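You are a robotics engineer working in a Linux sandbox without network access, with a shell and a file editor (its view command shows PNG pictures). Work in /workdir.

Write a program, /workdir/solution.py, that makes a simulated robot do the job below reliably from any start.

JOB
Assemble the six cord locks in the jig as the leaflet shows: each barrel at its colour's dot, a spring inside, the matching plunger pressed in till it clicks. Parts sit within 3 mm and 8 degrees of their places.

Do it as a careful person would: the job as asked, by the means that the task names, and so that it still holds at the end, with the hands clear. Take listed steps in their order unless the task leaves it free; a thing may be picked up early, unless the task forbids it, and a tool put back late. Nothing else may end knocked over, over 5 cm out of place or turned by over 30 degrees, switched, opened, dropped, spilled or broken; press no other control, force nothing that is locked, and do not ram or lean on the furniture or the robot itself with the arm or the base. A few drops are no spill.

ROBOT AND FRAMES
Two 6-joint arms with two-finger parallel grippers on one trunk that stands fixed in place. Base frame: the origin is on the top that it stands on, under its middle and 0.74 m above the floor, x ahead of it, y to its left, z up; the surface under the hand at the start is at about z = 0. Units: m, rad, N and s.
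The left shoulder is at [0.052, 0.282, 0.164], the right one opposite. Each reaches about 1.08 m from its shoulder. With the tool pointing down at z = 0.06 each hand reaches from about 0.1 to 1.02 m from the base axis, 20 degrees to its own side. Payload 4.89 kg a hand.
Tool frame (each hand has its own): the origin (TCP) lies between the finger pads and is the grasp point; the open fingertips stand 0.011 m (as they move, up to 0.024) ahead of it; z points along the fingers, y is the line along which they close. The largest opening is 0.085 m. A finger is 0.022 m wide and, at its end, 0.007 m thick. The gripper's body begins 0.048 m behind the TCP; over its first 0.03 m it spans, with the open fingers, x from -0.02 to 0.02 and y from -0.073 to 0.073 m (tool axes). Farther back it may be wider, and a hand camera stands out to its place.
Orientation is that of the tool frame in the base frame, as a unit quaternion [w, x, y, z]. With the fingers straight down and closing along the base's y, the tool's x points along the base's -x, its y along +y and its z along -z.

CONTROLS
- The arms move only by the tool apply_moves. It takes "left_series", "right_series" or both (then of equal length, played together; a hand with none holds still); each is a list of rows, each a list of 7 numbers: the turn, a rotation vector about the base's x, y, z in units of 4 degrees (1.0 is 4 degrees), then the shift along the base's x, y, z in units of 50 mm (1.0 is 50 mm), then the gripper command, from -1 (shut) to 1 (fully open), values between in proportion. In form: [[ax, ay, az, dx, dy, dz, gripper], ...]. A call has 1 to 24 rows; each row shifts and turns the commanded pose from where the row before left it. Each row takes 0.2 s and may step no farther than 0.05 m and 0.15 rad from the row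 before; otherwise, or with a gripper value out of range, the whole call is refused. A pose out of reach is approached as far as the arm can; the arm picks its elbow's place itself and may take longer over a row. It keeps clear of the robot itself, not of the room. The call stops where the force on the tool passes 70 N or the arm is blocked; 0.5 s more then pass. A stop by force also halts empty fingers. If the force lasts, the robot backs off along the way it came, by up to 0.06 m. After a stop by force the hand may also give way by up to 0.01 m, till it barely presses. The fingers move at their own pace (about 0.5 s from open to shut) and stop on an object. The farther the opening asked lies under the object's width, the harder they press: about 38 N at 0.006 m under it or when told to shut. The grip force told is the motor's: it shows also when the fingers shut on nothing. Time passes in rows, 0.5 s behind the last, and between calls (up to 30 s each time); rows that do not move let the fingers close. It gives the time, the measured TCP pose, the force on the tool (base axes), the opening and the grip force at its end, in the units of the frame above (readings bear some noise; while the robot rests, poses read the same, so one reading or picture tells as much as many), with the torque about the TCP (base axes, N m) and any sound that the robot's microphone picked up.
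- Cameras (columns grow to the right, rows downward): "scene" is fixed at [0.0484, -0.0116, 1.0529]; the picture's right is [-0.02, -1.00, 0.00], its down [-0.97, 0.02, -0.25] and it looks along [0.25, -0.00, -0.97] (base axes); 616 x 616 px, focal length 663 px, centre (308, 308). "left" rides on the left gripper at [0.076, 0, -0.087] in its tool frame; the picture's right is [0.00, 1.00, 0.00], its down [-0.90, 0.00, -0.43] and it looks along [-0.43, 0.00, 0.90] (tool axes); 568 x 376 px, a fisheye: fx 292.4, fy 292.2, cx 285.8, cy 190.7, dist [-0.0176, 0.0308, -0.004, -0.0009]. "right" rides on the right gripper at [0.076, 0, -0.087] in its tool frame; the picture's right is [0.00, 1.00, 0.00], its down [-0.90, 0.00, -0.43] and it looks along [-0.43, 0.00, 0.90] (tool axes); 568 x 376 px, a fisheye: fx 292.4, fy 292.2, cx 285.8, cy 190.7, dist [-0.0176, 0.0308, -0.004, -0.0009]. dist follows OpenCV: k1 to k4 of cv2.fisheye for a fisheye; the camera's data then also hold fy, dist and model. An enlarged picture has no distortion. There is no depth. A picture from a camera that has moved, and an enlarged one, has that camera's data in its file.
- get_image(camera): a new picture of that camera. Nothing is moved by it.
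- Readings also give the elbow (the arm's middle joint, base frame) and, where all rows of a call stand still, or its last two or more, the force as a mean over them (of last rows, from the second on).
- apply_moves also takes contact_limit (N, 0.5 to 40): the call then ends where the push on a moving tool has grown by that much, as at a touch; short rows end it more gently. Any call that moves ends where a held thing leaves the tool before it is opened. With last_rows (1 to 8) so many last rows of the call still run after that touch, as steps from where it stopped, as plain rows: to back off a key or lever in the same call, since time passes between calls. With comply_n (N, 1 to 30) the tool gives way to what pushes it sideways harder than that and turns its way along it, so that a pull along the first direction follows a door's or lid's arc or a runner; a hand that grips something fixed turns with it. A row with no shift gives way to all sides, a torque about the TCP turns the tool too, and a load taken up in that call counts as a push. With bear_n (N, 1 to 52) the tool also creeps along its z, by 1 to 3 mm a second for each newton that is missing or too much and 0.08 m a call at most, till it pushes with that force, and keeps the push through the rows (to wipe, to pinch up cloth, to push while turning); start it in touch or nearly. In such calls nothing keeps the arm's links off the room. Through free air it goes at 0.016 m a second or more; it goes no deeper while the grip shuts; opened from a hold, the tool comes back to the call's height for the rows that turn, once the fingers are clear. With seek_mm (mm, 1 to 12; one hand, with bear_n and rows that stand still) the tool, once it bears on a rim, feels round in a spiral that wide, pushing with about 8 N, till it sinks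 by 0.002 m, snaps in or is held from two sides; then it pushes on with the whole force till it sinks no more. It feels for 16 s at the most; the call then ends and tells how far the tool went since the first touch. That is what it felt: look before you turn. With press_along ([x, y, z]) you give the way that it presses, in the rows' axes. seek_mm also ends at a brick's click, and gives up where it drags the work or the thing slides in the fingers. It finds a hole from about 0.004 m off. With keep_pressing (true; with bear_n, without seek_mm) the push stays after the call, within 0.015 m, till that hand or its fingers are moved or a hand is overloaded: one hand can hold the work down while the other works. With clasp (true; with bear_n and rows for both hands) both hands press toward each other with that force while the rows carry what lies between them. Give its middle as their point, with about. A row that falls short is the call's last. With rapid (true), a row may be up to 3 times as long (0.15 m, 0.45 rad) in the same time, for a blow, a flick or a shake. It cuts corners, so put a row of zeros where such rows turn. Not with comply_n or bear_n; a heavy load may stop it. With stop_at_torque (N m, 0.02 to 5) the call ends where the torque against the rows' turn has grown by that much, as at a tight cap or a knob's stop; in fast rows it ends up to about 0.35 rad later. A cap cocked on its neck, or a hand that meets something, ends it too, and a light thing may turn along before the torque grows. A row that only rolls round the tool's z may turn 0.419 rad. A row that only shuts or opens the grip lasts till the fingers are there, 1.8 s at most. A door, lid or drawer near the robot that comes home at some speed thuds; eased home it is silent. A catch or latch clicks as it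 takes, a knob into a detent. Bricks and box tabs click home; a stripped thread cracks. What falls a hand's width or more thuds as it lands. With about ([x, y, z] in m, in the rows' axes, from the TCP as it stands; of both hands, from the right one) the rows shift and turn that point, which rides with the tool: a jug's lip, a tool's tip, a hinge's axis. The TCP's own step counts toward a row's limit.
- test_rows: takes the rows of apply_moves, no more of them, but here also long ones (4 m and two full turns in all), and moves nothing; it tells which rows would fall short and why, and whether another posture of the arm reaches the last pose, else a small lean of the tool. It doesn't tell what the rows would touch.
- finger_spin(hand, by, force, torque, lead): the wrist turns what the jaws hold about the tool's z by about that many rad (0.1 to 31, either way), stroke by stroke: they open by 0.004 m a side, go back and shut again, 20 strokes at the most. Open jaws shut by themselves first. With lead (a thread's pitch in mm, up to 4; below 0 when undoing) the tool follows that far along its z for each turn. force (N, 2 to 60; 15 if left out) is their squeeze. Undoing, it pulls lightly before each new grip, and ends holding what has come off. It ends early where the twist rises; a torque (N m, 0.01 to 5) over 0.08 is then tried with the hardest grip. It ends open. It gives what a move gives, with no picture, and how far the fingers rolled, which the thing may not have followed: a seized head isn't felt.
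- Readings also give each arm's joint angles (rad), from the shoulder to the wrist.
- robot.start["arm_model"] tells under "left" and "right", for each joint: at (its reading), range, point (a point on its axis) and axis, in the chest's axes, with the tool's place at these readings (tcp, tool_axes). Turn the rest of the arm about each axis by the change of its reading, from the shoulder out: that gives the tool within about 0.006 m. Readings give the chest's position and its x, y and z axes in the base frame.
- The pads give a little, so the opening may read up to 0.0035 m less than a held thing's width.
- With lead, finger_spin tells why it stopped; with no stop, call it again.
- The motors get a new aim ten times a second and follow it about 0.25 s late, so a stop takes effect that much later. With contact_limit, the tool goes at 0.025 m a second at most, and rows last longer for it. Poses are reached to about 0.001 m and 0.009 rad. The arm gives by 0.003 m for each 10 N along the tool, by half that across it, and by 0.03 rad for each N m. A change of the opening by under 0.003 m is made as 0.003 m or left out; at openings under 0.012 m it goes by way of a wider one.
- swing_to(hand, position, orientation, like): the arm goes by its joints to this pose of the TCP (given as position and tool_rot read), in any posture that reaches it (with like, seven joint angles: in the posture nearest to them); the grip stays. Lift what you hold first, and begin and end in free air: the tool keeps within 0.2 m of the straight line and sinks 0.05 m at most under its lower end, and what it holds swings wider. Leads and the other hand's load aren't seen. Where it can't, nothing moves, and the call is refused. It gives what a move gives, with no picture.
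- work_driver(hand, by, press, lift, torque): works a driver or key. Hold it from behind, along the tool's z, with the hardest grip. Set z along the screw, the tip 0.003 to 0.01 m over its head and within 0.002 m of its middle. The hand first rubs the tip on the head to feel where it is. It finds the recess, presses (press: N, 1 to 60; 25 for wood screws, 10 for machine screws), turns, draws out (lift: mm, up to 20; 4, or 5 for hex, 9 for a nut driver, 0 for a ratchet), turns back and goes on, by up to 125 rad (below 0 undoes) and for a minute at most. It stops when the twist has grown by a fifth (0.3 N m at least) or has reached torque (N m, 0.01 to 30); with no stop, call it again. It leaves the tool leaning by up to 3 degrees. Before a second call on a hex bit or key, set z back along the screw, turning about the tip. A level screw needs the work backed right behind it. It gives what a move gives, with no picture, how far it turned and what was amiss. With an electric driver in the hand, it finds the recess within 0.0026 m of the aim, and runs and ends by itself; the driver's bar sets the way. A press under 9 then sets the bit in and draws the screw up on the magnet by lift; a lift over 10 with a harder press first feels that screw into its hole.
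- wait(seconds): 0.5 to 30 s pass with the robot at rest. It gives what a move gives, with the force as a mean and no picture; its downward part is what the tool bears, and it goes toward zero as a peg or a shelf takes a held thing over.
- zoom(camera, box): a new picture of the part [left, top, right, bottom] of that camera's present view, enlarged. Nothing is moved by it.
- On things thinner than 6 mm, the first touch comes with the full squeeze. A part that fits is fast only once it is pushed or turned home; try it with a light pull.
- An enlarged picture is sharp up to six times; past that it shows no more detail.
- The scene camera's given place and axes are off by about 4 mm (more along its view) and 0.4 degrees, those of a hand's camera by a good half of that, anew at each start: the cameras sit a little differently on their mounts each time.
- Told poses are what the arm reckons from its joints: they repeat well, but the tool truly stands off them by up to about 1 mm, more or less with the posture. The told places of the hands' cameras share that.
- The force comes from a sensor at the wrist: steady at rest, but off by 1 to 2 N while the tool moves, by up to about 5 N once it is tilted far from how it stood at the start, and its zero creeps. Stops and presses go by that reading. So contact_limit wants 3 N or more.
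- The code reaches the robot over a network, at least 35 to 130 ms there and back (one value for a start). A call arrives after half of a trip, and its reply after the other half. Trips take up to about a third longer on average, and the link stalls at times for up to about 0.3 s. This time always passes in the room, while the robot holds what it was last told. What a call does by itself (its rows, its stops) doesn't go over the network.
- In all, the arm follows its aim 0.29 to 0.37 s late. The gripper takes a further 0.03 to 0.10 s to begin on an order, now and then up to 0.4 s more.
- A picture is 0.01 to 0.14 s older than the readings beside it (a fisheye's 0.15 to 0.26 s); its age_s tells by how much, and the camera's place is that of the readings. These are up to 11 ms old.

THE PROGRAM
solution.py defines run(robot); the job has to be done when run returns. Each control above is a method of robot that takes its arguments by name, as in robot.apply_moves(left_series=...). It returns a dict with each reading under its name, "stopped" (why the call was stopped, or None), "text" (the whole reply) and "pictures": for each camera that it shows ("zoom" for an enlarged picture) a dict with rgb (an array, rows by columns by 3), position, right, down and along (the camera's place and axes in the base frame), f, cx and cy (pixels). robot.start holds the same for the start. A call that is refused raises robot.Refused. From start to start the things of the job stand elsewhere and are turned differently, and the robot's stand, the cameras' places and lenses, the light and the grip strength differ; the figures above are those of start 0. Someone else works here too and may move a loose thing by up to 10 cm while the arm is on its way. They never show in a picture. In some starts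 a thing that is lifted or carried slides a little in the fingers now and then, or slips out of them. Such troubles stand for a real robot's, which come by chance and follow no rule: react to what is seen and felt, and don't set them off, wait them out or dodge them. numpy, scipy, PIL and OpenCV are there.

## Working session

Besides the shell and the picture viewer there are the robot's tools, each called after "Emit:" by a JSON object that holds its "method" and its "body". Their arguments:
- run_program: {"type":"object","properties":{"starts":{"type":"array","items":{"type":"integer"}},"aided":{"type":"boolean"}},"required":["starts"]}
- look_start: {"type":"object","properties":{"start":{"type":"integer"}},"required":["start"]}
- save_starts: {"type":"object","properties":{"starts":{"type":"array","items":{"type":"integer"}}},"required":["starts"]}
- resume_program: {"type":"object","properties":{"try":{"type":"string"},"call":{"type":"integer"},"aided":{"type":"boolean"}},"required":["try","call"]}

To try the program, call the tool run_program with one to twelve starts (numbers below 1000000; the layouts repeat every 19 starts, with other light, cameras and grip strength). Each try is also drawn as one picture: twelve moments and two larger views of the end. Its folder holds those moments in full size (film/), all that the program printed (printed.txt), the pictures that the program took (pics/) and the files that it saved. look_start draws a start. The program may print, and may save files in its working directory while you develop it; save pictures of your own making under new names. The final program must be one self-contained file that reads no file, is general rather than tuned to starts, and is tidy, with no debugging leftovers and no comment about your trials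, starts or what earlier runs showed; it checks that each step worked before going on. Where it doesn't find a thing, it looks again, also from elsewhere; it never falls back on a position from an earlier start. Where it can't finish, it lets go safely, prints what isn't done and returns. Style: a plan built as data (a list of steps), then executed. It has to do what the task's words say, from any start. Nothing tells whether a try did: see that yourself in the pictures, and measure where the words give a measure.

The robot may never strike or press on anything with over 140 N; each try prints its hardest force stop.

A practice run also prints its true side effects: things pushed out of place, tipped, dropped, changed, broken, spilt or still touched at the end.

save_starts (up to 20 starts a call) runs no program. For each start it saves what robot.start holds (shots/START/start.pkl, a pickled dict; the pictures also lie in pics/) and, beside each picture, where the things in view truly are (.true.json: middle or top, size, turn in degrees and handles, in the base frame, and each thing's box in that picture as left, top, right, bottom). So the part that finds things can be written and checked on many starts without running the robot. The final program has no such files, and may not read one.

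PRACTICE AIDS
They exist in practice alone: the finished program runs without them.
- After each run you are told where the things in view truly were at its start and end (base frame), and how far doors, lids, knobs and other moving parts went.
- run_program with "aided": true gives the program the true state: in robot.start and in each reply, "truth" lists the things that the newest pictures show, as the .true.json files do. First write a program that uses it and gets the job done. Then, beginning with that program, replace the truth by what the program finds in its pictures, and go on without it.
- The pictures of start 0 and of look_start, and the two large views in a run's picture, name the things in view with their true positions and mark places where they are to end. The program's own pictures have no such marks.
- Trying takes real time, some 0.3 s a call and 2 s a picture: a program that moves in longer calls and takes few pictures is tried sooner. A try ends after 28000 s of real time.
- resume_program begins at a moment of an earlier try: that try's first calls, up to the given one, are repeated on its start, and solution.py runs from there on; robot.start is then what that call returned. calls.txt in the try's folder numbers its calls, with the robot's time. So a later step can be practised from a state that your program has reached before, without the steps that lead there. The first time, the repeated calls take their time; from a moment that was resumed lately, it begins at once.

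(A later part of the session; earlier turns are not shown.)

```bash
cd /workdir && cat src/e_fit.py src/f_parts.py src/g_table.py
```

```text
# ---------------------------------------------------------------- fitting outlines to pictures

COLOURS = ("red", "blue", "yellow")


def smooth(image, sigma):
    return cv2.GaussianBlur(image, (0, 0), sigma)


def disc(radius):
    return cv2.getStructuringElement(cv2.MORPH_ELLIPSE, (2 * int(round(radius)) + 1,) * 2)


def stuff(view, name):
    """How much each pixel looks like this material: from 0 (not at all) to 1."""
    if name not in view.layers:
        rgb = smooth(view.rgb.astype(np.float32), 0.8)
        total = rgb.sum(-1) + 12
        warm, cool = (rgb[..., 0] - rgb[..., 1]) / total, (rgb[..., 2] - rgb[..., 1]) / total
        if name == "dark":
            score = np.log(700 / total) / 2.5
        else:
            score = {"red": (warm - abs(cool) - 0.04) / 0.18,
                     "blue": (cool - 0.04) / 0.14,
                     "yellow": (-cool - 0.9 * abs(warm - 0.03) - 0.06) / 0.09,
                     "wood": np.minimum((warm - 0.02) / 0.045, (0.08 - abs(warm + cool)) / 0.04)}[name]
        if name in COLOURS:
            solid = score > 0.5
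            score = score + (binary_fill_holes(solid) & ~solid) * 9
        view.layers[name] = np.clip(score, 0, 1).astype(np.float32)
    return view.layers[name]


def outline(view, solids, count):
    """Points along the outline of joined convex solids, and their outward normals in the picture."""
    hulls = []
    for solid in solids:
        pixels = view.project(solid)
        order = cv2.convexHull(pixels.astype(np.float32), returnPoints=False)[:, 0]
        edges = np.roll(pixels[order], -1, 0) - pixels[order]
        hulls.append((solid[order], pixels[order], edges, unit(edges[:, ::-1] * [1, -1])))
    spacing = sum(np.linalg.norm(hull[2], axis=1).sum() for hull in hulls) / count
    points, normals = [], []
    for hull in hulls:
        corners, _, edges, outward = hull
        run = np.r_[0, np.cumsum(np.linalg.norm(edges, axis=1))]
        place = np.interp(np.arange(spacing / 2, run[-1], spacing), run, np.arange(len(run)))
        edge = place.astype(int)
        on_edge = corners[edge] + (place - edge)[:, None] * (corners[(edge + 1) % len(corners)] - corners[edge])
        free = np.ones(len(edge), bool)
        for other in hulls:
            if other is not hull:
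                free &= (view.project(on_edge) @ other[3].T - np.sum(other[1] * other[3], 1)).max(1) > 0.5
        points.append(on_edge[free])
        normals.append(outward[edge][free])
    return np.vstack(points), np.vstack(normals)


def find_edges(view, score, pixels, normals, reach):
    """Along each normal: how far out the score falls most steeply, and by how much."""
    step = max(1.0, reach / 12)
    offsets = np.arange(-int(reach / step) - 3, int(reach / step) + 4) * step
    profile = view.sample(score, pixels[:, None] + offsets[:, None] * normals[:, None])
    fall = (profile[:, :-4] + profile[:, 1:-3] - profile[:, 3:-1] - profile[:, 4:]) / 2
    offsets = offsets[2:-2]
    best = 1 + np.argmax((fall * (1 - 0.5 * (offsets / reach) ** 2))[:, 1:-1], axis=1)
    before, peak, after = (fall[np.arange(len(best)), best + k] for k in (-1, 0, 1))
    between = np.clip((before - after) / np.minimum(2 * (before - 2 * peak + after), -1e-6), -0.5, 0.5)
    return offsets[best] + between * step, peak


@dataclass
class Sight:
    """Convex solids (in a thing's own frame) that a view should show where the score is high."""
    view: View
    solids: list
    score: np.ndarray
    hidden: np.ndarray = None


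def fit(T, sights, freedom, axes=None, reach=4 * MM):
    """Moves a thing till its outlines lie on the pictures' edges.

    The freedom is how far it may be off T: three shifts and three turns along the axes.
    Returns its pose and the share of its visible outline that met an edge.
    """
    axes = np.eye(3) if axes is None else axes
    freedom, change, share = np.maximum(freedom, 1e-7), np.zeros(6), 0.0
    start = T
    for part in (1, 1, 0.7, 0.5, 0.35, 0.25, 0, 0, 0):
        lhs, rhs, met = np.diag(freedom ** -2.0), -change / freedom ** 2, []
        for sight in sights:
            view, scale = sight.view, sight.view.scale(T[:3, 3])
            points, normals = outline(view, [carry(T, solid) for solid in sight.solids], 120)
            pixels = view.project(points)
            seen = view.shows(pixels, 4)
            if sight.hidden is not None:
                seen &= view.sample(sight.hidden, pixels) < 0.01
            if seen.sum() < 6:
                continue
            points, normals, pixels = points[seen], normals[seen], pixels[seen]
            blur = max(0.7, 0.15 * MM * scale)
            span = max(part * reach * scale, 4 * blur)
            miss, fall = find_edges(view, sight.score, pixels, normals, span)
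            push = np.stack([np.sum((view.project(points + 1e-4 * axis) - pixels) * normals, 1) for axis in axes.T], 1) / 1e-4
            jacobian = np.c_[push, np.cross((points - T[:3, 3]) @ axes, push)]
            weight = np.clip(fall / 0.15 - 0.3, 0, 1) / (1 + (3 * miss / span) ** 2) / (6 * blur ** 2)
            # Blur makes a whole outline seem a little wider or narrower; that says nothing of its distance.
            swell = weight / (weight.sum() + (0.3 * MM * scale) ** -2)
            lhs += jacobian.T @ (weight[:, None] * (jacobian - swell @ jacobian))
            rhs += jacobian.T @ (weight * (miss - swell @ miss))
            met.append((fall > 0.08) & (abs(miss - swell @ miss) < 2.2 * blur))
        if not met:
            return T, 0.0
        share = float(np.concatenate(met).mean())
        change += np.linalg.solve(lhs, rhs)
        T = pose(start[:3, 3] + axes @ change[:3], turn(axes @ change[3:]) @ start[:3, :3])
    return T, share


def pad_solids(gap):
    return [np.array([(x, side * y, z) for x, z in pad_outline(gap) for y in (gap / 2, gap / 2 + PAD_THICK)])
            for side in (1, -1)]


def finger_solids(gap):
    """Roughly what the fingers hide from their own camera, in the tool frame."""
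    end, y = tip(gap), gap / 2
    finger = [[(x, y + dy, z) for x in (-0.012, 0.012) for dy in (0, 0.015) for z in (end, end - 0.04)],
              [(x, side, z) for x in (-0.021, 0.021) for side, z in
               ((y, end - 0.038), (y + 0.035, end - 0.038), (0.075, -0.065), (0.0, -0.065))]]
    return [np.array(solid) * [1, side, 1] for solid in finger for side in (1, -1)]


def behind_fingers(view, grow=4):
    return view.mask([carry(view.tool, solid) for solid in finger_solids(view.gap)], grow)


def measure_mount(view):
    """The camera's true place on the hand, from where it sees the open finger pads; and the fit's share."""
    end, y = tip(view.gap), view.gap / 2
    backs = [np.array([(x, side * (y + dy), z) for x in (-0.004, 0.014) for dy in (0.0045, 0.03) for z in (end - 0.004, end - 0.05)])
             for side in (1, -1)]
    hidden = view.mask([carry(view.tool, back) for back in backs])
    sight = Sight(view, pad_solids(view.gap), stuff(view, "dark"), hidden)
    T, share = fit(view.tool, [sight], [6 * MM] * 3 + [0] * 3, view.tool[:3, :3], reach=9 * MM)
    return inverse(T) @ view.tool @ view.mount, share


# ---------------------------------------------------------------- the parts

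def oval(long, short, *heights, power=2.5):
    """The corners of an upright oval prism; sizes in mm."""
    angle = np.linspace(0, 2 * np.pi, 32, endpoint=False)
    ring = np.c_[np.cos(angle), np.sin(angle)]
    ring = np.sign(ring) * abs(ring) ** (2 / power) * [long / 2, short / 2]
    return np.vstack([np.c_[ring, np.full(len(ring), z)] for z in heights]) * MM


def tipped(angle, roll=0):
    """A part with its top tipped toward +x by this many degrees, after a roll about its axis."""
    return turn(Y * angle * DEG) @ turn(Z * roll * DEG)


@dataclass(eq=False)
class Kind:
    """A sort of part.  In its own frame z points up as assembled and x along the oval's length."""
    name: str
    solids: list
    half: np.ndarray
    rests: list         # the ways in which it can rest on a flat top
    racked: float       # the height of its middle in its tray or rack
    seated: float       # and in the jig
    handle: tuple       # the stretch of its axis that the pads should hold
    drops: tuple        # how far above its seat it may be let go
    mouth: float        # the height of the rim that it goes through

    def height(self, axes):
        """How high its middle lies over what it rests on."""
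        return -np.min(np.vstack(self.solids) @ axes[2])


BARREL = Kind("barrel", [oval(19.9, 14.9, -13.2, 13.4)], np.array([10, 7.5, 13.5]) * MM,
              [tipped(0), tipped(90, 90), tipped(90)], racked=17.5 * MM, seated=25.5 * MM,
              handle=(2 * MM, 13 * MM), drops=(0,), mouth=22 * MM)
SPRING = Kind("spring", [oval(8, 8, -8, 8, power=2)], np.array([4, 4, 8]) * MM,
              [tipped(0), tipped(90, 90)], racked=17 * MM, seated=22 * MM,
              handle=(3.5 * MM, 8 * MM), drops=(15.5 * MM, 17 * MM, 18.5 * MM), mouth=39 * MM)
PLUNGER = Kind("plunger", [np.vstack([oval(18.5, 13.5, 11.5), oval(19.9, 14.9, 10.8, 3.5)]),
                           np.vstack([oval(14.5, 9.4, 3.5, -10.2), oval(12, 7, -11.5)])], np.array([10, 7.5, 11.5]) * MM,
               [tipped(80, 90), tipped(78), tipped(180), tipped(0)], racked=16.5 * MM, seated=41.5 * MM,
               handle=(3.5 * MM, 11 * MM), drops=(1 * MM, 2.5 * MM), mouth=39 * MM)
KINDS = (BARREL, SPRING, PLUNGER)


@dataclass(eq=False)
class Part:
    """A part and its pose.  It shows only above its floor; a sure one needs no closer look."""
    kind: Kind
    colour: str
    pose: np.ndarray
    floor: float = 0.0
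    sure: bool = False
    quality: float = 0.0

    @property
    def place(self):
        return self.pose[:3, 3]

    @property
    def upright(self):
        return self.pose[2, 2] > 0.95

    def solids(self):
        """What shows of it, in the base frame."""
        return [np.maximum(carry(self.pose, solid), [-9, -9, self.floor]) for solid in self.kind.solids]

    def box(self):
        return Box(self.pose, self.kind.half, 0.4 * self.kind.half.min())

    def sight(self, view, score, hidden=None):
        return Sight(view, [carry(inverse(self.pose), solid) for solid in self.solids()], score, hidden)

    def __str__(self):
        return f"{self.colour} {self.kind.name}"


def wire(view, grey):
    """How much each pixel looks like a spring: curly and, off grey things, bluer than its ground."""
    mm = MM * view.scale(view.focus)
    rgb = view.rgb.astype(np.float32)
    light = np.log(rgb.sum(-1) + 60)
    down, across = np.gradient((smooth(light, max(0.8, 0.15 * mm)) - smooth(light, max(1.6, 0.4 * mm))) * max(1, 0.2 * mm))
    a, b, c = (smooth(square, mm) for square in (across * across, across * down, down * down))
    curly = np.sqrt(np.maximum((a + c) / 2 - np.hypot((a - c) / 2, b), 0))
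    curly -= 1.5 * np.median(curly)
    rgb = smooth(rgb, max(1.0, 0.25 * mm))
    cool = (rgb[..., 2] - rgb[..., :2].mean(-1)) / (rgb.sum(-1) + 12)
    bluer = cool - cv2.morphologyEx(smooth(cool, mm), cv2.MORPH_OPEN, np.ones((int(13 * mm) | 1,) * 2))
    steel = np.min([(bluer - 0.002) / 0.008, (cool + 0.1) / 0.04, (curly - 0.002) / 0.005], 0)
    steel = cv2.morphologyEx(np.clip(steel, 0, 1), cv2.MORPH_CLOSE, disc(2.5 * mm))
    coil = np.clip((curly - 0.005) / 0.015, 0, 1) * (mm > 3)
    return np.where(grey, cv2.morphologyEx(coil, cv2.MORPH_OPEN, disc(2 * mm)), steel) if grey.any() else steel


def match(view, score, hidden, guesses, reach):
    """Slides each guessed part over the score, up to reach.  Returns the one that explains most of it."""
    scale = view.scale(guesses[0].place)
    shrink = min(1.0, 2000 / scale)
    slide, half = int(reach * scale * shrink), int(0.02 * scale * shrink)

    def crop(image, middle):
        to_crop = np.c_[np.eye(2) * shrink, slide + half - middle * shrink]
        return cv2.warpAffine(image, to_crop, (2 * (slide + half) + 1,) * 2)

    middle = view.project(guesses[0].place)
    gain = crop(((2 * score - 1) * (hidden == 0)).astype(np.float32), middle)
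    best = (-np.inf,)
    for guess in guesses:
        stamp = np.zeros((2 * half + 1,) * 2, np.uint8)
        own = view.project(guess.place)
        for solid in guess.solids():
            hull = cv2.convexHull(((view.project(solid) - own) * shrink + half).astype(np.float32))
            cv2.fillConvexPoly(stamp, np.round(hull * 8).astype(np.int32), 1, cv2.LINE_8, 3)
        _, top, _, at = cv2.minMaxLoc(cv2.matchTemplate(gain, stamp.astype(np.float32), cv2.TM_CCORR))
        top *= 1 if guess.sure else 0.85
        if top > best[0]:
            best = top, guess, middle + (np.array(at) - slide) / shrink, top / max(1, stamp.sum())
    _, guess, pixel, quality = best
    return replace(guess, pose=pose(view.at_height(pixel, guess.place[2]), guess.pose[:3, :3]), quality=quality)


# ---------------------------------------------------------------- what stands on the table

PITCH, SEAT_COUNT = 0.045, 6
PLATE_TOP, RING_TOP, RING_OFFSET, RACK_TOP, TRAY_FLOOR = 0.012, 0.022, 0.023, 0.016, 0.004
DOTS = np.array([[0, (k - 2.5) * PITCH, PLATE_TOP] for k in range(SEAT_COUNT)])
TRAY_PLACES = np.array([[x * PITCH, y * PITCH, BARREL.racked] for x in (-1, 0, 1) for y in (-0.5, 0.5)])
LEAFLET_ICONS = np.array([[x, y + 0.038 * k, z] for x, y, z in ((0.066, 0.08, 0.113), (0.132, -0.055, 0.227))
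                          for k in range(3)])
RACKS = {PLUNGER: (0.15, 0.09), SPRING: (0.23, 0.044)}
TABLE_NEAR, TABLE_FAR, TABLE_SIDE = -0.06, 0.7, 0.66
JIG_TO_WALL, JIG_TO_SIDE = 0.39, 0.63


def block(frame, x, y, length, width, height, radius=0.0):
    """A box that stands on the table at (x, y) of the frame."""
    return Box(frame @ pose((x, y, height / 2)), np.array([length, width, height]) / 2, radius)


def blobs(mask):
    """The middles and pixel counts of a mask's patches."""
    _, _, stats, middles = cv2.connectedComponentsWithStats(mask.astype(np.uint8))
    return zip(middles[1:], stats[1:, cv2.CC_STAT_AREA])


def spots(views, colours, z, least, most):
    """Where patches of these colours lie if they are at the height z; least and most are areas in square mm."""
    found = []
    for view, colour in product(views, colours):
        for pixel, count in blobs(stuff(view, colour) > 0.3):
            if count > 12:
                point = view.at_height(pixel, z)
                if least < count / (MM * view.scale(point)) ** 2 < most:
                    found.append(point)
    return np.reshape(found, (-1, 3))


def constellation(model, seen, slack, needed):
    """The pose on the table that lays the model's points on most of their spots, or None."""
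    model, seen = model[:, 0] + 1j * model[:, 1], [s[:, 0] + 1j * s[:, 1] for s in seen]
    best, best_score = None, 0
    for i, j in combinations(range(len(model)), 2):
        spans = seen[j][None] - seen[i][:, None]
        for a, b in np.argwhere(abs(abs(spans) - abs(model[j] - model[i])) < slack):
            laid = seen[i][a] + (model - model[i]) * np.exp(1j * np.angle(spans[a, b] / (model[j] - model[i])))
            nearest = np.array([s[np.argmin(abs(s - p))] if len(s) else np.inf for s, p in zip(seen, laid)])
            hit = abs(nearest - laid) < slack
            score = np.sum(1 - 0.5 * abs(nearest - laid)[hit] / slack)
            if hit.sum() >= needed and score > best_score:
                best, best_score = (model[hit], nearest[hit]), score
    if best is None:
        return None
    own, found = best
    yaw = np.angle(np.sum((found - found.mean()) * np.conj(own - own.mean())))
    origin = found.mean() - own.mean() * np.exp(1j * yaw)
    return pose((origin.real, origin.imag, 0), turn(Z * yaw))


def mean_stuff(views, name, points):
    """A material's score at these points, as a mean over the views that show them."""
    total, count = np.zeros(points.shape[:-1]), np.zeros(points.shape[:-1])
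    for view in views:
        pixels = view.project(points)
        shown = view.shows(pixels, 2)
        shown[shown] = view.sample(behind_fingers(view), pixels[shown]) < 0.5
        total[shown] += view.sample(stuff(view, name), pixels[shown])
        count += shown
    return total / np.maximum(count, 1)


@dataclass(eq=False)
class Seat:
    """A ring of the jig, the colour of its dot and the kinds of parts that are in it."""
    index: int
    colour: str = None
    holds: list = field(default_factory=list)
    clicked: bool = False
    straight: bool = False

    def frame(self, jig, kind):
        """The pose of a part of this kind when it is home."""
        return jig @ pose((RING_OFFSET, DOTS[self.index, 1], kind.seated), turn(Z * np.pi / 2))

    def dot(self, view, hidden):
        return Sight(view, [oval(12, 12, 0, power=2) + DOTS[self.index]], stuff(view, self.colour), hidden)

    def colour_of(self, kind):
        return "steel" if kind is SPRING else self.colour

    @property
    def due(self):
        """The kind of part that goes in next."""
        return next((kind for kind in KINDS if kind not in self.holds), None)


class Table:
    """All that is known of the things on the table."""

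    def __init__(self):
        self.jig = self.leaflet = self.tray = None
        self.racks, self.parts = {}, []
        self.seats = [Seat(k) for k in range(SEAT_COUNT)]

    def covers(self, points):
        """Whether these points are over the table."""
        x, y = np.moveaxis(points - self.jig[:3, 3], -1, 0)[:2]
        return (points[..., 0] > TABLE_NEAR) & (x < JIG_TO_WALL) & (abs(y) < JIG_TO_SIDE)

    def bounds(self):
        """The wall behind the table, the ends of the room for work, and the leaflet."""
        wall = 0.62 if self.jig is None else self.jig[0, 3] + JIG_TO_WALL
        boxes = [Box(pose(place), np.ones(3)) for place in ((wall + 1, 0, 0), (0, 1.75, 0), (0, -1.75, 0))]
        return boxes + ([self.leaflet] if self.leaflet else [])

    def find_leaflet(self, views):
        seen = [spots(views, [colour], icon[2], 70, 400) for icon, colour in zip(LEAFLET_ICONS, 2 * COLOURS)]
        frame = constellation(LEAFLET_ICONS, seen, 10 * MM, 5)
        if frame is None:
            raise Trouble("the leaflet is not to be seen")
        self.leaflet = Box(frame @ pose(axes=turn(Y * 30 * DEG)) @ pose((0.075, 0, 0.15)), np.array([0.078, 0.213, 0.158]))

    def find_jig(self, views):
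        """Notes the colours of the dots and returns the jig's rough pose."""
        row = constellation(DOTS, [spots(views, COLOURS, PLATE_TOP, 60, 170)] * SEAT_COUNT, 3 * MM, SEAT_COUNT)
        if row is None:
            raise Trouble("the jig is not to be seen")
        rings = np.vstack([oval(21, 26, RING_TOP / MM) + [RING_OFFSET, y, 0] for y in DOTS[:, 1]])
        jig = max((row, row @ pose(axes=turn(Z * np.pi))), key=lambda T: mean_stuff(views, "dark", carry(T, rings)).mean())
        scores = [mean_stuff(views, colour, carry(jig, DOTS)) for colour in COLOURS]
        for seat, best in zip(self.seats, np.argmax(scores, 0)):
            seat.colour = COLOURS[best]
        return jig

    def find_racks(self, views):
        cell = 2 * MM
        grid = np.stack(np.meshgrid(np.arange(0, TABLE_FAR, cell), np.arange(-TABLE_SIDE, TABLE_SIDE, cell), RACK_TOP), -1)[:, :, 0]
        wood = cv2.morphologyEx(np.uint8((mean_stuff(views, "wood", grid) > 0.55) & self.covers(grid)), cv2.MORPH_OPEN, disc(2))
        for contour in cv2.findContours(wood, cv2.RETR_EXTERNAL, cv2.CHAIN_APPROX_SIMPLE)[0]:
            corners = cv2.boxPoints(cv2.minAreaRect(contour)) * cell + grid[0, 0, :2]
            short, long = sorted((corners[1] - corners[0], corners[2] - corners[1]), key=np.linalg.norm)
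            for kind, size in RACKS.items():
                if np.allclose([np.linalg.norm(long), np.linalg.norm(short)], size, atol=0.014):
                    self.racks[kind] = block(pose((*corners.mean(0), 0), turn(Z * heading(long))), 0, 0, *size, RACK_TOP)

    def find_tray(self, views):
        seen = [p for p in spots(views, COLOURS, BARREL.racked, 200, 650) if self.support(p) == 0]
        frame = constellation(TRAY_PLACES, [np.reshape(seen, (-1, 3))] * len(TRAY_PLACES), 5 * MM, 5)
        if frame is not None:
            self.tray = frame

    def jig_boxes(self):
        return [block(self.jig, 0.019, 0, 0.058, 0.298, PLATE_TOP), block(self.jig, 0.019, 0, 0.024, 0.338, 3 * MM),
                *(block(self.jig, 0.019, y, 0.01, 0.01, 6 * MM) for y in (-0.159, 0.159))]

    def tray_boxes(self):
        if self.tray is None:
            return []
        return [block(self.tray, 0, 0, 0.18, 0.13, TRAY_FLOOR),
                *(block(self.tray, x, 0, 0.005, 0.13, 0.012) for x in (-0.0875, 0.0875)),
                *(block(self.tray, 0, y, 0.18, 0.005, 0.012) for y in (-0.0625, 0.0625))]

    def rings(self):
        return [block(self.jig, RING_OFFSET, y, 0.025, 0.03, RING_TOP, 2 * MM) for y in DOTS[:, 1]]

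    def seated(self, *seats):
        """The barrels and plungers in these seats, or in all."""
        return [Part(kind, seat.colour, seat.frame(self.jig, kind), RING_TOP)
                for seat in seats or self.seats for kind in seat.holds if kind is not SPRING]

    def obstacles(self, but=None):
        """All that a hand could run into, the table's top included."""
        boxes = [Box(pose((0, 0, -0.5)), np.array([2, 2, 0.5])), *self.racks.values(), *self.tray_boxes()]
        boxes += [self.leaflet] if self.leaflet else []
        boxes += self.jig_boxes() + self.rings() if self.jig is not None else []
        return boxes + [part.box() for part in self.parts + self.seated() if part is not but]

    def support(self, point):
        """The height of the flat top on which a thing at this place would rest."""
        tops = self.jig_boxes()[:2] + self.tray_boxes()[:1] + list(self.racks.values())
        return max([2 * box.half[2] for box in tops if box.distance(np.array([point[0], point[1], MM])) < 0], default=0)

    def lookalikes(self, colour):
        """The dots and seated parts that could be taken for a loose part of this colour, as solids."""
        seats = [seat for seat in self.seats if colour in (seat.colour, "steel")]
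        dots = [carry(self.jig, oval(12, 12, 0, power=2) + DOTS[seat.index]) for seat in seats]
        return dots + [solid for seat in seats for part in self.seated(seat) for solid in part.solids()]

    def evidence(self, view, colour):
        """The score for parts of this colour in a view, and the mask of what in it is no loose part."""
        mm = MM * view.scale(view.focus)
        solids = [*view.body, self.leaflet.corners(), *(solid for part in self.seated() for solid in part.solids())]
        hidden = behind_fingers(view) | view.mask(solids + self.lookalikes(colour), int(2 * mm))
        if colour in COLOURS:
            return stuff(view, colour), hidden
        rings = [carry(self.jig, oval(25, 30, PLATE_TOP / MM, RING_TOP / MM) + [RING_OFFSET, y, 0]) for y in DOTS[:, 1]]
        painted = np.max([stuff(view, name) for name in COLOURS], 0) > 0.4
        hidden |= view.mask(rings, int(mm)) | cv2.dilate(np.uint8(painted), disc(1.5 * mm))
        return wire(view, view.mask([box.corners() for box in self.jig_boxes() + self.tray_boxes()], int(2 * mm))), hidden

    def guesses(self, view, pixel, kind, colour):
        """For each way in which a part could rest so as to show at this pixel: the part in all its turns."""
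        floor = self.support(view.at_height(pixel, 0.018))
        ways = [(axes, floor + kind.height(axes), False) for axes in kind.rests]
        if kind in self.racks and self.racks[kind].distance(view.at_height(pixel, 0.022) - 0.01 * Z) < 0:
            ways = [(tipped(0), kind.racked, True), *ways]
        elif (kind, floor) in ((BARREL, TRAY_FLOOR), (SPRING, 0)):
            ways[0] = (*ways[0][:2], True)
        elif floor == TRAY_FLOOR and len(self.seated()) < SEAT_COUNT:
            ways = []
        for axes, z, usual in ways:
            level = abs(axes[2, 2]) > 0.95
            count = (1 if kind is SPRING else 10) if level else (24 if kind is PLUNGER else 12)
            yield [Part(kind, colour, pose(view.at_height(pixel, z), turn(Z * yaw) @ axes), floor, usual)
                   for yaw in np.linspace(0, np.pi * (2 if count == 24 else 1), count, endpoint=False)]

    def detect(self, view, colour):
        """The loose parts of this colour that a view shows."""
        score, hidden = self.evidence(view, colour)
        kinds, least = ([BARREL, PLUNGER], 130) if colour in COLOURS else ([SPRING], 25)
        left, found = score * (hidden == 0), []
        for pixel, count in blobs(left > 0.5):
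            point = view.at_height(pixel, 0.01)
            scale = view.scale(point)
            area = count / (MM * scale) ** 2
            while least < area < 1300 and self.covers(point) and view.shows(pixel, 0.012 * scale):
                guesses = [guess for kind in kinds for way in self.guesses(view, pixel, kind, colour) for guess in way]
                part = match(view, left, hidden, guesses, np.sqrt(area) * MM * 0.6)
                if part.quality < 0.35:
                    break
                covered = view.mask(part.solids(), int(MM * scale))
                left, area = left * (covered == 0), area - covered.sum() / (MM * scale) ** 2
                found.append(part)
        return found

    def notice(self, view):
        """Adds the parts that a view shows to the known ones."""
        for colour in (*COLOURS, "steel"):
            for part in self.detect(view, colour):
                same = [known for known in self.parts if known.colour == colour and apart(known.place, part.place) < 8 * MM]
                if all(part.quality > known.quality for known in same):
                    self.parts = [known for known in self.parts if known not in same] + [part]
```

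```bash
cd /workdir && cat src/h_close.py src/i_plan.py
```

```text
# ---------------------------------------------------------------- close looks

def around(point, half):
    return Box(pose(point), np.full(3, half)).corners()


def evidence_for(table, part, view):
    """The score for a part in a view, and the mask of what could hide it or be taken for it."""
    score, hidden = table.evidence(view, part.colour)
    toward = unit(view.eye - part.place)
    others = [solid for other in table.parts if other is not part and
              (other.colour == part.colour or (other.place - part.place) @ toward > 0) for solid in other.solids()]
    walls = [box.corners() for box in (*table.racks.values(), *table.jig_boxes()[:1], *table.tray_boxes()[1:], *table.rings())
             if 2 * box.half[2] > part.floor + MM and box.distance(part.place + toward * [MM, MM, 0]) < box.distance(part.place)]
    return score, hidden | view.mask(others, int(2 * MM * view.scale(part.place))) | view.mask(walls)


def overlap(part, views, evidence):
    """How well the part's outline and the patches in the views cover each other, from 0 to 1."""
    both = either = 0
    for view, (score, hidden) in zip(views, evidence):
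        inside, patch = view.mask(part.solids()) > 0, score > 0.3
        near = view.mask([around(view.focus, 0.014)]) > hidden
        both += np.sum(inside & patch & near)
        either += np.sum((inside | patch) & near)
    return both / max(either, 1)


def crossing(eyes, points):
    """Where the lines from the eyes through the points come closest to each other."""
    across = [np.eye(3) - np.outer(ray, ray) for ray in unit(np.subtract(points, eyes))]
    return np.linalg.solve(sum(across), sum(matrix @ eye for matrix, eye in zip(across, eyes)))


def identify(table, part, views):
    """What lies near the part's place and how, from two views.  Its quality tells how well that fits."""
    evidence = [evidence_for(table, part, view) for view in views]
    found = []
    for kind in [SPRING] if part.kind is SPRING else [BARREL, PLUNGER]:
        for way in table.guesses(views[0], views[0].project(part.place), kind, part.colour):
            way = [replace(guess, pose=pose((*part.place[:2], guess.place[2]), guess.pose[:3, :3])) for guess in way]
            matches = [match(view, *seen, way, 0.012) for view, seen in zip(views, evidence)]
            place = crossing([view.eye for view in views], [guess.place for guess in matches])
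            for guess in matches:
                for resting, start in ((True, (*place[:2], guess.place[2])), (False, place)):
                    guess = replace(guess, pose=pose(start, guess.pose[:3, :3]))
                    found.append((overlap(guess, views, evidence), resting, guess))
    results = []
    for _, resting, guess in sorted(found, key=lambda entry: -entry[0])[:8]:
        if resting:
            roll = 0.1 if abs(guess.pose[2, 2]) < 0.9 else 0
            freedom, axes = [3 * MM, 3 * MM, 0.2 * MM, roll, 0, 0.3], turn(Z * heading(guess.pose[:3, 2] + 1e-9 * X))
        else:
            freedom, axes = [3 * MM] * 3 + [0.2] * 3, None
        T, _ = fit(guess.pose, [guess.sight(view, *seen) for view, seen in zip(views, evidence)], freedom, axes, reach=3 * MM)
        guess = replace(guess, pose=T, sure=True)
        results.append(replace(guess, quality=overlap(guess, views, evidence) - (0 if resting else 0.1 if guess.kind is SPRING else 0.025)))
    return max(results, key=lambda guess: guess.quality, default=replace(part, quality=0.0))


def refit(table, part, view):
    """The part as a view from just above it shows it.  Its quality tells whether it is still there."""
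    score, hidden = evidence_for(table, part, view)
    turns = (0,) if part.kind is SPRING and part.upright else (0, 8, -8, 16, -16)
    guess = match(view, score, hidden, [replace(part, pose=pose(part.place, turn(Z * angle * DEG) @ part.pose[:3, :3])) for angle in turns], 7 * MM)
    T, _ = fit(guess.pose, [guess.sight(view, score, hidden)], [2 * MM, 2 * MM, 0.1 * MM, 0, 0, 0.15 * (len(turns) > 1)], reach=2.5 * MM)
    guess = replace(guess, pose=T)
    inside = view.mask(guess.solids()) > hidden
    return replace(guess, quality=float(np.sum(score[inside] > 0.3) / max(inside.sum(), 0.2 * view.mask(guess.solids()).sum(), 1)))


def in_fingers(table, part, held, view):
    """Where a held part sits in the tool frame, and the share of its outline that shows this."""
    guess = replace(part, pose=view.tool @ held, floor=0.0)
    hidden = behind_fingers(view)
    if part.kind is SPRING:
        score = wire(view, np.ones_like(hidden))
    else:
        score = stuff(view, part.colour)
        hidden |= view.mask(table.lookalikes(part.colour), int(1.5 * MM * view.scale(view.focus)))
    T, share = fit(guess.pose, [guess.sight(view, score, hidden)], [1 * MM, 0.3 * MM, 1 * MM, 0, 0.04, 0.05], view.tool[:3, :3], reach=5 * MM)
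    return inverse(view.tool) @ T, share


def seat_in_view(table, seat, view, load):
    """How the seat has to be shifted to agree with a view from just above it, past the load's solids."""
    near = [other for other in table.seats if abs(other.index - seat.index) <= 1]
    grow = int(1.5 * MM * view.scale(view.focus))
    hidden = behind_fingers(view) | view.mask(load, grow)
    standing = {other: view.mask([solid for part in table.seated(other) for solid in part.solids()], grow) for other in near}
    covered = hidden | np.max(list(standing.values()), 0) | view.mask([ring.corners() for ring in table.rings()])
    sights = [other.dot(view, covered) for other in near]
    if BARREL in seat.holds:
        barrel = table.seated(seat)[0]
        hidden = hidden | np.max([standing[other] for other in near if other is not seat], 0)
        hidden |= view.mask([carry(table.jig, sight.solids[0]) for sight in sights], grow) & ~view.mask(barrel.solids())
        hidden |= view.mask([carry(barrel.pose, oval(23, 18, -5, -1))], grow) & ~view.mask([carry(barrel.pose, oval(24, 19, 5, 16))])
        sights.append(Sight(view, [carry(inverse(table.jig), solid) for solid in barrel.solids()], stuff(view, seat.colour), hidden))
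    T, share = fit(table.jig, sights, [1.5 * MM, 1.5 * MM, 0.3 * MM, 0, 0, 0.003], reach=4 * MM)
    home = inverse(table.jig) @ seat.frame(table.jig, BARREL)
    return ((T @ home)[:3, 3] - (table.jig @ home)[:3, 3]) * [1, 1, 0] * (share > 0.4), share


def is_hollow(view, barrel):
    """Whether the barrel's top end is the open one: a closed end is evenly shaded."""
    face = np.vstack([oval(17.5 * share, 12.5 * share, 13.4) for share in (0.25, 0.5, 0.75, 1)])
    shade = view.sample(smooth(view.rgb.astype(np.float32), 1.0), view.project(carry(barrel.pose, face))).max(-1)
    dim, bright = np.percentile(shade, (10, 90))
    DEBUG(f'hollow {dim:.0f} {bright:.0f}')
    return dim < 0.72 * bright


def top_face(table, seat, kind, view):
    """The pose of a seated part from a view from straight above, how it is turned, and whether it is in its seat."""
    part = Part(kind, seat.colour, seat.frame(table.jig, kind), kind.seated + kind.half[2] - 2 * MM)
    T, share = fit(part.pose, [part.sight(view, stuff(view, seat.colour))], [2 * MM, 2 * MM, 0, 0, 0, 0.2], reach=3 * MM)
    skew = rotvec(T[:3, :3] @ part.pose[:3, :3].T)[2]
    DEBUG(f'top {kind.name} share {share:.2f} off {apart(T[:3, 3], part.place) * 1000:.1f} {skew / DEG:.1f}')
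    return T, skew, share > 0.6 and apart(T[:3, 3], part.place) < 3 * MM and abs(skew) < 20 * DEG


def seat_content(table, seat, view):
    """The topmost part that a view from straight above shows in a seat, if it sits there as it should."""
    barrel, _, in_place = top_face(table, seat, BARREL, view)
    rgb = smooth(view.rgb.astype(np.float32), 1.0)
    angle = np.linspace(0, 2 * np.pi, 48, endpoint=False)
    circle = np.c_[np.cos(angle), np.sin(angle), np.zeros(48)]

    def shade(points):
        return view.sample(rgb, view.project(carry(barrel, points)))

    rim, middle = np.median(shade(oval(18.4, 13.4, 13.4)), 0), np.median(shade(2.5 * MM * circle + 13.4 * MM * Z), 0)
    centres = np.array(list(product(np.arange(-4, 4.1, 0.4), np.arange(-2, 2.1, 0.4), [4.5]))) * MM
    inner, on, outer = (shade(centres[:, None] + radius * MM * circle)[..., np.argmin(rim)] for radius in (2.5, 3.6, 4.7))
    ring = np.max(np.mean(np.clip(on - np.maximum(inner, outer), -10, 10), 1))
    DEBUG(f'content {seat.index} {seat.colour} due {seat.due.name} dark {middle.max() / rim.max():.2f} ring {ring:.1f} rim {rim.max():.0f}')
    if middle.max() > 0.8 * rim.max():
        return PLUNGER if top_face(table, seat, PLUNGER, view)[2] else None
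    return (SPRING if ring > 2 else BARREL) if in_place else None


# ---------------------------------------------------------------- planning routes and grasps

HOVER = 0.035
LEANS = np.array([0, 10, 20, 30, 35, 40, 45, 50, 55, 60]) * DEG
PAD_SPOTS = np.array(list(product([0, 2.5, -2.5, 5, -5, 7, -7, 8.5, -8.5], [0], [-2.5, -3.2, -4, -5.5, -7.5]))) * MM
PAD_FACE = Box(pose((0, 0, -PAD_LENGTH / 2)), np.array([PAD_HALF, 1, PAD_LENGTH / 2]), PAD_CORNER)


def crowding(room, least, ample):
    """The cost of having only this much room: none if it is ample, endless under the least."""
    return np.inf if room < least else 3 * (max(0.0, ample - room) / (ample - least)) ** 2


def hand_cost(name, busy, place):
    """The busy hand is preferred, but not for the far side of the table."""
    return 0.3 * (name != busy) + 2.5 * max(0, -SIDE[name] * place[1])


class Room:
    """The free space of one arm while the other is parked."""

    def __init__(self, table, name, but=None):
        self.name = name
        self.things = Crowd(table.obstacles(but))
        parked = park_pose(OTHER[name])
        self.other = arm_posture(OTHER[name], parked)[1] + [(parked[:3, 3] + 0.06 * Z, parked[:3, 3] + 0.1 * Z, 0.11)]
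        self.fixed = Crowd(MAST + table.bounds())

    def for_fingers(self, T, gap, load=None):
        """The gap between the things on the table and the hand with its load."""
        balls = hand_balls(round(gap, 3))
        return self.things.clearance(carry_balls(T, balls if load is None else np.vstack([balls, load])), 0.01)

    def for_arm(self, T, gap):
        """The room that the arm has to spare, toward the robot, its surroundings and its joints' ends."""
        posture = arm_posture(self.name, T)
        if posture is None or joint_margin(posture[0]) < 0.02:
            return -1.0
        joints, links = posture
        hand, arm = carry_balls(T, hand_balls(round(gap, 3))), link_balls(links[3:])
        both = np.vstack([hand, arm])
        return min(0.1 * joint_margin(joints), link_gap(hand, links[:5]) - 0.015, link_gap(link_balls(links[6:]), links[:3]) - 0.035,
                   link_gap(both, self.other) - 0.015, self.fixed.clearance(both) - 0.003, self.things.clearance(arm, 0.05) - 0.02)

    def arm_cost(self, T, gap):
        """The cost of coming down to this pose."""
        cost = crowding(self.for_arm(T, gap), 0.002, 0.02)
        if cost == np.inf or self.for_arm(shifted(T, HOVER * Z), gap) < 0.002:
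            return np.inf
        return cost + 0.05 * arm_posture(self.name, T)[0][5] ** 2

    def route(self, start, end, gap, load=None):
        """Poses from start to end that keep clear of everything, low and direct if that can be; or None."""
        tightest, legs = np.clip(self.for_arm(start, gap), -0.02, 0), {}

        def passable(way, margin):
            if any(self.for_arm(T, gap) < tightest for T in way[1:]):
                return False
            rolls = [posture[0][5] for posture in (arm_posture(self.name, T) for T in way) if posture]
            between = (T for a, b in zip(way, way[1:]) for T in line(a, b, stride=STRIDE if margin < 0.005 else 0.014))
            return np.all(abs(np.diff(rolls)) < 1) and all(self.for_fingers(T, gap, load) > margin for T in between)

        def leg(a, b, margin):
            key = a.tobytes(), b.tobytes()
            if key not in legs:
                ways = sorted((line(a, b, laps) for laps in (0, 1, -1)), key=len)
                legs[key] = next((way + [b] for way in ways if passable([a] + way, margin)), None)
            return legs[key]

        def raised(T, level, backward=False):
            way = T[:3, 2] if backward else Z
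            return shifted(T, max(0, level - T[2, 3]) * way / way[2])

        ys = (start[1, 3] + end[1, 3]) / 2, 0.6 * start[1, 3], 0.6 * end[1, 3], 0
        detours = [[], [start[:2, 3]], [end[:2, 3]], *([place] for place in product((0.26, 0.18, 0.34), ys))]
        for detour, level, *backward in product(detours, (0.085, 0.11, 0.15, 0.22, 0.32, 0.45), (False, True), (False, True)):
            stops = [start, raised(start, level, backward[0]),
                     *(pose((*place, level), T[:3, :3]) for place in detour for T in (start, end)),
                     raised(end, level, backward[1]), end]
            poses = []
            for k, (a, b) in enumerate(zip(stops, stops[1:])):
                more = [] if np.allclose(a, b) else leg(a, b, 0.002 if k in (0, len(stops) - 2) else 0.008)
                if more is None:
                    break
                poses += more
            else:
                return poses


def vantage(table, hand, point, slants, distances, yaw=None, suits=lambda toward: True):
    """The name of a hand and a pose from which it sees the point, out of a direction that suits."""
    rooms = {name: Room(table, name) for name in SIDE}
    yaw = split_yaw(hand.aim[:3, :3])[0] if yaw is None else yaw
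    options = []
    for name, (i, slant), (j, distance), k in product(SIDE, enumerate(slants), enumerate(distances), range(-3, 5)):
        T = viewpoint(point, yaw + k * np.pi / 4, slant, distance)
        toward = unit(carry(T, CAMERA_MOUNT[:3, 3]) - point)
        if suits(toward):
            options.append((0.15 * i + 0.7 * j + 0.2 * abs(k) + hand_cost(name, hand.name, point), name, T, toward * distance))
    best = (np.inf, None, None)
    for cost, name, T, ray in sorted(options, key=lambda option: option[0]):
        if cost >= best[0]:
            break
        room = rooms[name]
        cost += crowding(room.for_arm(T, hand.gap), 0.002, 0.015) + np.where(room.for_fingers(T, hand.gap) < 0.01, np.inf, 0)
        if cost < best[0]:
            sight = balls_along(point + 0.018 * unit(ray), point + 0.8 * ray, 0, 0.008)
            free = min(room.things.clearance(sight), room.fixed.clearance(sight), link_gap(sight, room.other + arm_posture(name, T)[1][:5]))
            best = min(best, (cost + 3 * np.clip(1 - free / 0.004, 0, 1), name, T), key=lambda option: option[0])
    if best[1] is None:
        raise Trouble("no hand can get a look at it")
    return best[1:]


@dataclass
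class Grasp:
    """A way to take a part, and the pose in which to let it go again."""
    cost: float = np.inf
    hand: str = None
    tool: np.ndarray = None
    held: np.ndarray = None
    width: float = 0.0
    opening: float = 0.0
    goal: np.ndarray = None
    direct: bool = True


def lean_cost(axes, most_roll=0.25):
    """Leaning costs; a tool that lies too flat or on its side will not do."""
    lean = np.arccos(np.clip(-axes[2, 2], -1, 1))
    return (lean / (45 * DEG)) ** 2 if lean < 62 * DEG and abs(axes[2, 1]) < most_roll else np.inf


def stances(part):
    """The tool orientations from which the jaws can close on a part: cost, the part's pose, tool axes, width."""
    axis = part.pose[:3, 2]
    standing = abs(axis[2]) > 0.9
    count = 24 if standing and part.kind is SPRING else 4
    first = heading(part.pose[:3, 0] if standing else axis)
    for k, lean in product(range(count), np.r_[LEANS, -LEANS[1:]]):
        axes, own = tool_axes(first + 2 * np.pi * k / count, lean), part.pose
        endwise = abs(axes[:, 1] @ axis) > 0.7
        if endwise:
            axes = turn(cross(axes[:, 1], axis) * np.sign(axes[:, 1] @ axis)) @ axes
        elif part.kind is SPRING:
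            up = axis if axis @ axes[:, 2] < 0 else -axis
            across = unit(cross(axes[:, 1], up))
            own = pose(part.place, np.c_[across, cross(up, across), up])
        width = np.ptp(np.vstack(part.kind.solids) @ own[:3, :3].T @ axes[:, 1])
        yield lean_cost(axes, 0.6) + 10 * width + endwise, own, axes, width


def pad_holds(kind, own, axes, width):
    """The tool poses that put the part's handle between the pads, with their costs, the firmest first."""
    handle = carry(own, np.outer(np.linspace(*kind.handle, 12), Z))
    middle = handle.mean(0)
    middle -= axes[:, 1] * ((middle - own[:3, 3]) @ axes[:, 1])
    covered = np.clip(-PAD_FACE.distance(((handle - middle) @ axes + PAD_SPOTS[:, None]).reshape(-1, 3)) / (3.5 * MM), 0, 1)
    covered = covered.reshape(len(PAD_SPOTS), -1).mean(1)
    costs = 4 * (1 - covered) ** 2 + 0.5 * (PAD_SPOTS[:, 0] / (8 * MM)) ** 2 - 20 * PAD_SPOTS[:, 2]
    return [(costs[k], pose(middle - axes @ (PAD_SPOTS[k] + tip(width) * Z), axes)) for k in np.argsort(costs) if covered[k] > 0.35]


def free_spots(table, near, but=None):
    """Places on the bare table with room all round, the handiest first."""
    grid = np.array(list(product(np.arange(0.13, 0.5, 0.02), np.arange(-0.36, 0.37, 0.02), [0.012])))
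    room = Crowd(table.obstacles(but)[1:] + MAST).distances(grid).min(0)
    hubs = np.min([np.linalg.norm(grid - arm_base(name), axis=1) for name in SIDE], 0)
    cost = 0.5 * np.linalg.norm(grid - near, axis=1) - 6 * np.minimum(room, 0.05) - np.minimum(hubs, 0.3)
    spots = []
    for k in np.argsort(cost):
        if room[k] > 0.03 and all(apart(grid[k], spot) > 0.07 for spot in spots):
            spots.append(grid[k] * [1, 1, 0])
    return spots


class Planner:
    """Finds the grasp that suits both where a part is and where it has to go."""

    def __init__(self, table, part, busy, failed):
        self.table, self.part, self.busy, self.failed = table, part, busy, failed
        self.rooms = {name: Room(table, name, part) for name in SIDE}
        self.fingers = self.rooms[busy].for_fingers

    def grasp(self, part, goals, drops):
        """The cheapest grasp that brings the part to one of the goals (cost, pose), or at most a drop above it."""
        options = []
        for cost, own, axes, width in stances(part):
            cost += 2 * sum(np.linalg.norm(rotvec(axes @ T[:3, :3].T)) < 25 * DEG and apart(T[:3, 3], part.place) < 0.04
                            for T in self.failed)
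            ends = [(extra + lean_cost(goal[:3, :3] @ own[:3, :3].T @ axes) + 0.03 * (1 - axes[:, 1] @ goal[:3, :3] @ own[:3, :3].T @ axes[:, 1]), goal)
                    for extra, goal in goals]
            ends = [end for end in ends if end[0] < np.inf]
            if ends:
                options.append((cost + min(end[0] for end in ends), cost, own, axes, width, ends))
        best = Grasp()
        for bound, cost, own, axes, width, ends in sorted(options, key=lambda option: option[0]):
            if bound + 0.9 >= best.cost:
                break
            holds = pad_holds(part.kind, own, axes, width)
            arms = []
            for name, room in self.rooms.items():
                at_part = room.arm_cost(holds[0][1], width) + hand_cost(name, self.busy, part.place)
                if at_part + bound < best.cost:
                    arms += [(at_part + extra + room.arm_cost(shifted(goal, drops[0] * Z) @ inverse(own) @ holds[0][1], width), name, goal)
                             for extra, goal in ends]
            arm_cost, name, goal = min(arms, key=lambda arm: arm[0], default=(np.inf, None, None))
            for hold_cost, tool in holds:
                so_far = cost + arm_cost + hold_cost
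                if so_far + 0.25 >= best.cost:
                    break
                taking, opening = self.taking(tool, width)
                if so_far + taking < best.cost:
                    held = inverse(tool) @ own
                    leaving, drop = min((crowding(self.fingers(shifted(goal, drop * Z) @ inverse(held), width), 0.7 * MM, 2 * MM) / 3
                                         + 200 * (drop - drops[0]), drop) for drop in drops)
                    end = shifted(goal, drop * Z)
                    if so_far + taking + leaving < best.cost and all(self.rooms[name].arm_cost(T, width) < np.inf for T in (tool, end @ inverse(held))):
                        best = Grasp(so_far + taking + leaving, name, tool, held, width, opening, end)
        return best

    def taking(self, tool, width):
        """The cost of the tightness round the fingers at this pose, and the opening to come down with."""
        options = [(np.inf, 0.0)]
        for extra, spare in ((0, 12 * MM), (0.3, 8 * MM), (1, 5 * MM)):
            gaps = (width, width + spare)
            if min(options)[0] > extra and all(self.fingers(tool, gap) > 0.7 * MM for gap in gaps):
                beside = min(self.fingers(shifted(tool, 2.5 * MM * Z), gap) for gap in gaps)
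                options.append((extra + crowding(beside, 0.7 * MM, 3.5 * MM), width + spare))
        return min(options)

    def to_seat(self, part, seat):
        home = seat.frame(self.table.jig, part.kind)
        quarters = range(4) if part.kind is SPRING else (0, 2)
        goals = [(0.8 * (k % 2), home @ pose(axes=turn(Z * k * np.pi / 2))) for k in quarters]
        return self.grasp(part, goals, part.kind.drops)

    def to_table(self, seat):
        """The grasp that lays the part down where, and so that, it is better to take."""
        kind, now = self.part.kind, self.part.pose[:3, :3]
        attitudes = [(0, now)] + [(1.5, axes) for axes in kind.rests[:2] if abs(axes[2, 2] - now[2, 2]) > 0.5]
        fallback = Grasp()
        for spot in free_spots(self.table, self.part.place, self.part)[:8]:
            goals = []
            for (extra, axes), yaw in product(attitudes, np.arange(8) * np.pi / 4):
                axes = turn(Z * (yaw - heading(axes[:, 0] if abs(axes[2, 2]) > 0.9 else axes[:, 2]))) @ axes
                laid = replace(self.part, pose=pose(spot + Z * kind.height(axes), axes), floor=0.0)
                goals.append((extra + min(self.to_seat(laid, seat).cost, 20), laid.pose))
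            best = replace(self.grasp(self.part, goals, (0,)), direct=False)
            fallback = min(fallback, best, key=lambda grasp: grasp.cost)
            if best.cost < 8:
                break
        return fallback

    def plan(self, seat):
        direct = self.to_seat(self.part, seat)
        if direct.cost < 4:
            return direct
        staged = self.to_table(seat)
        return direct if direct.cost < staged.cost + 1 else staged
```

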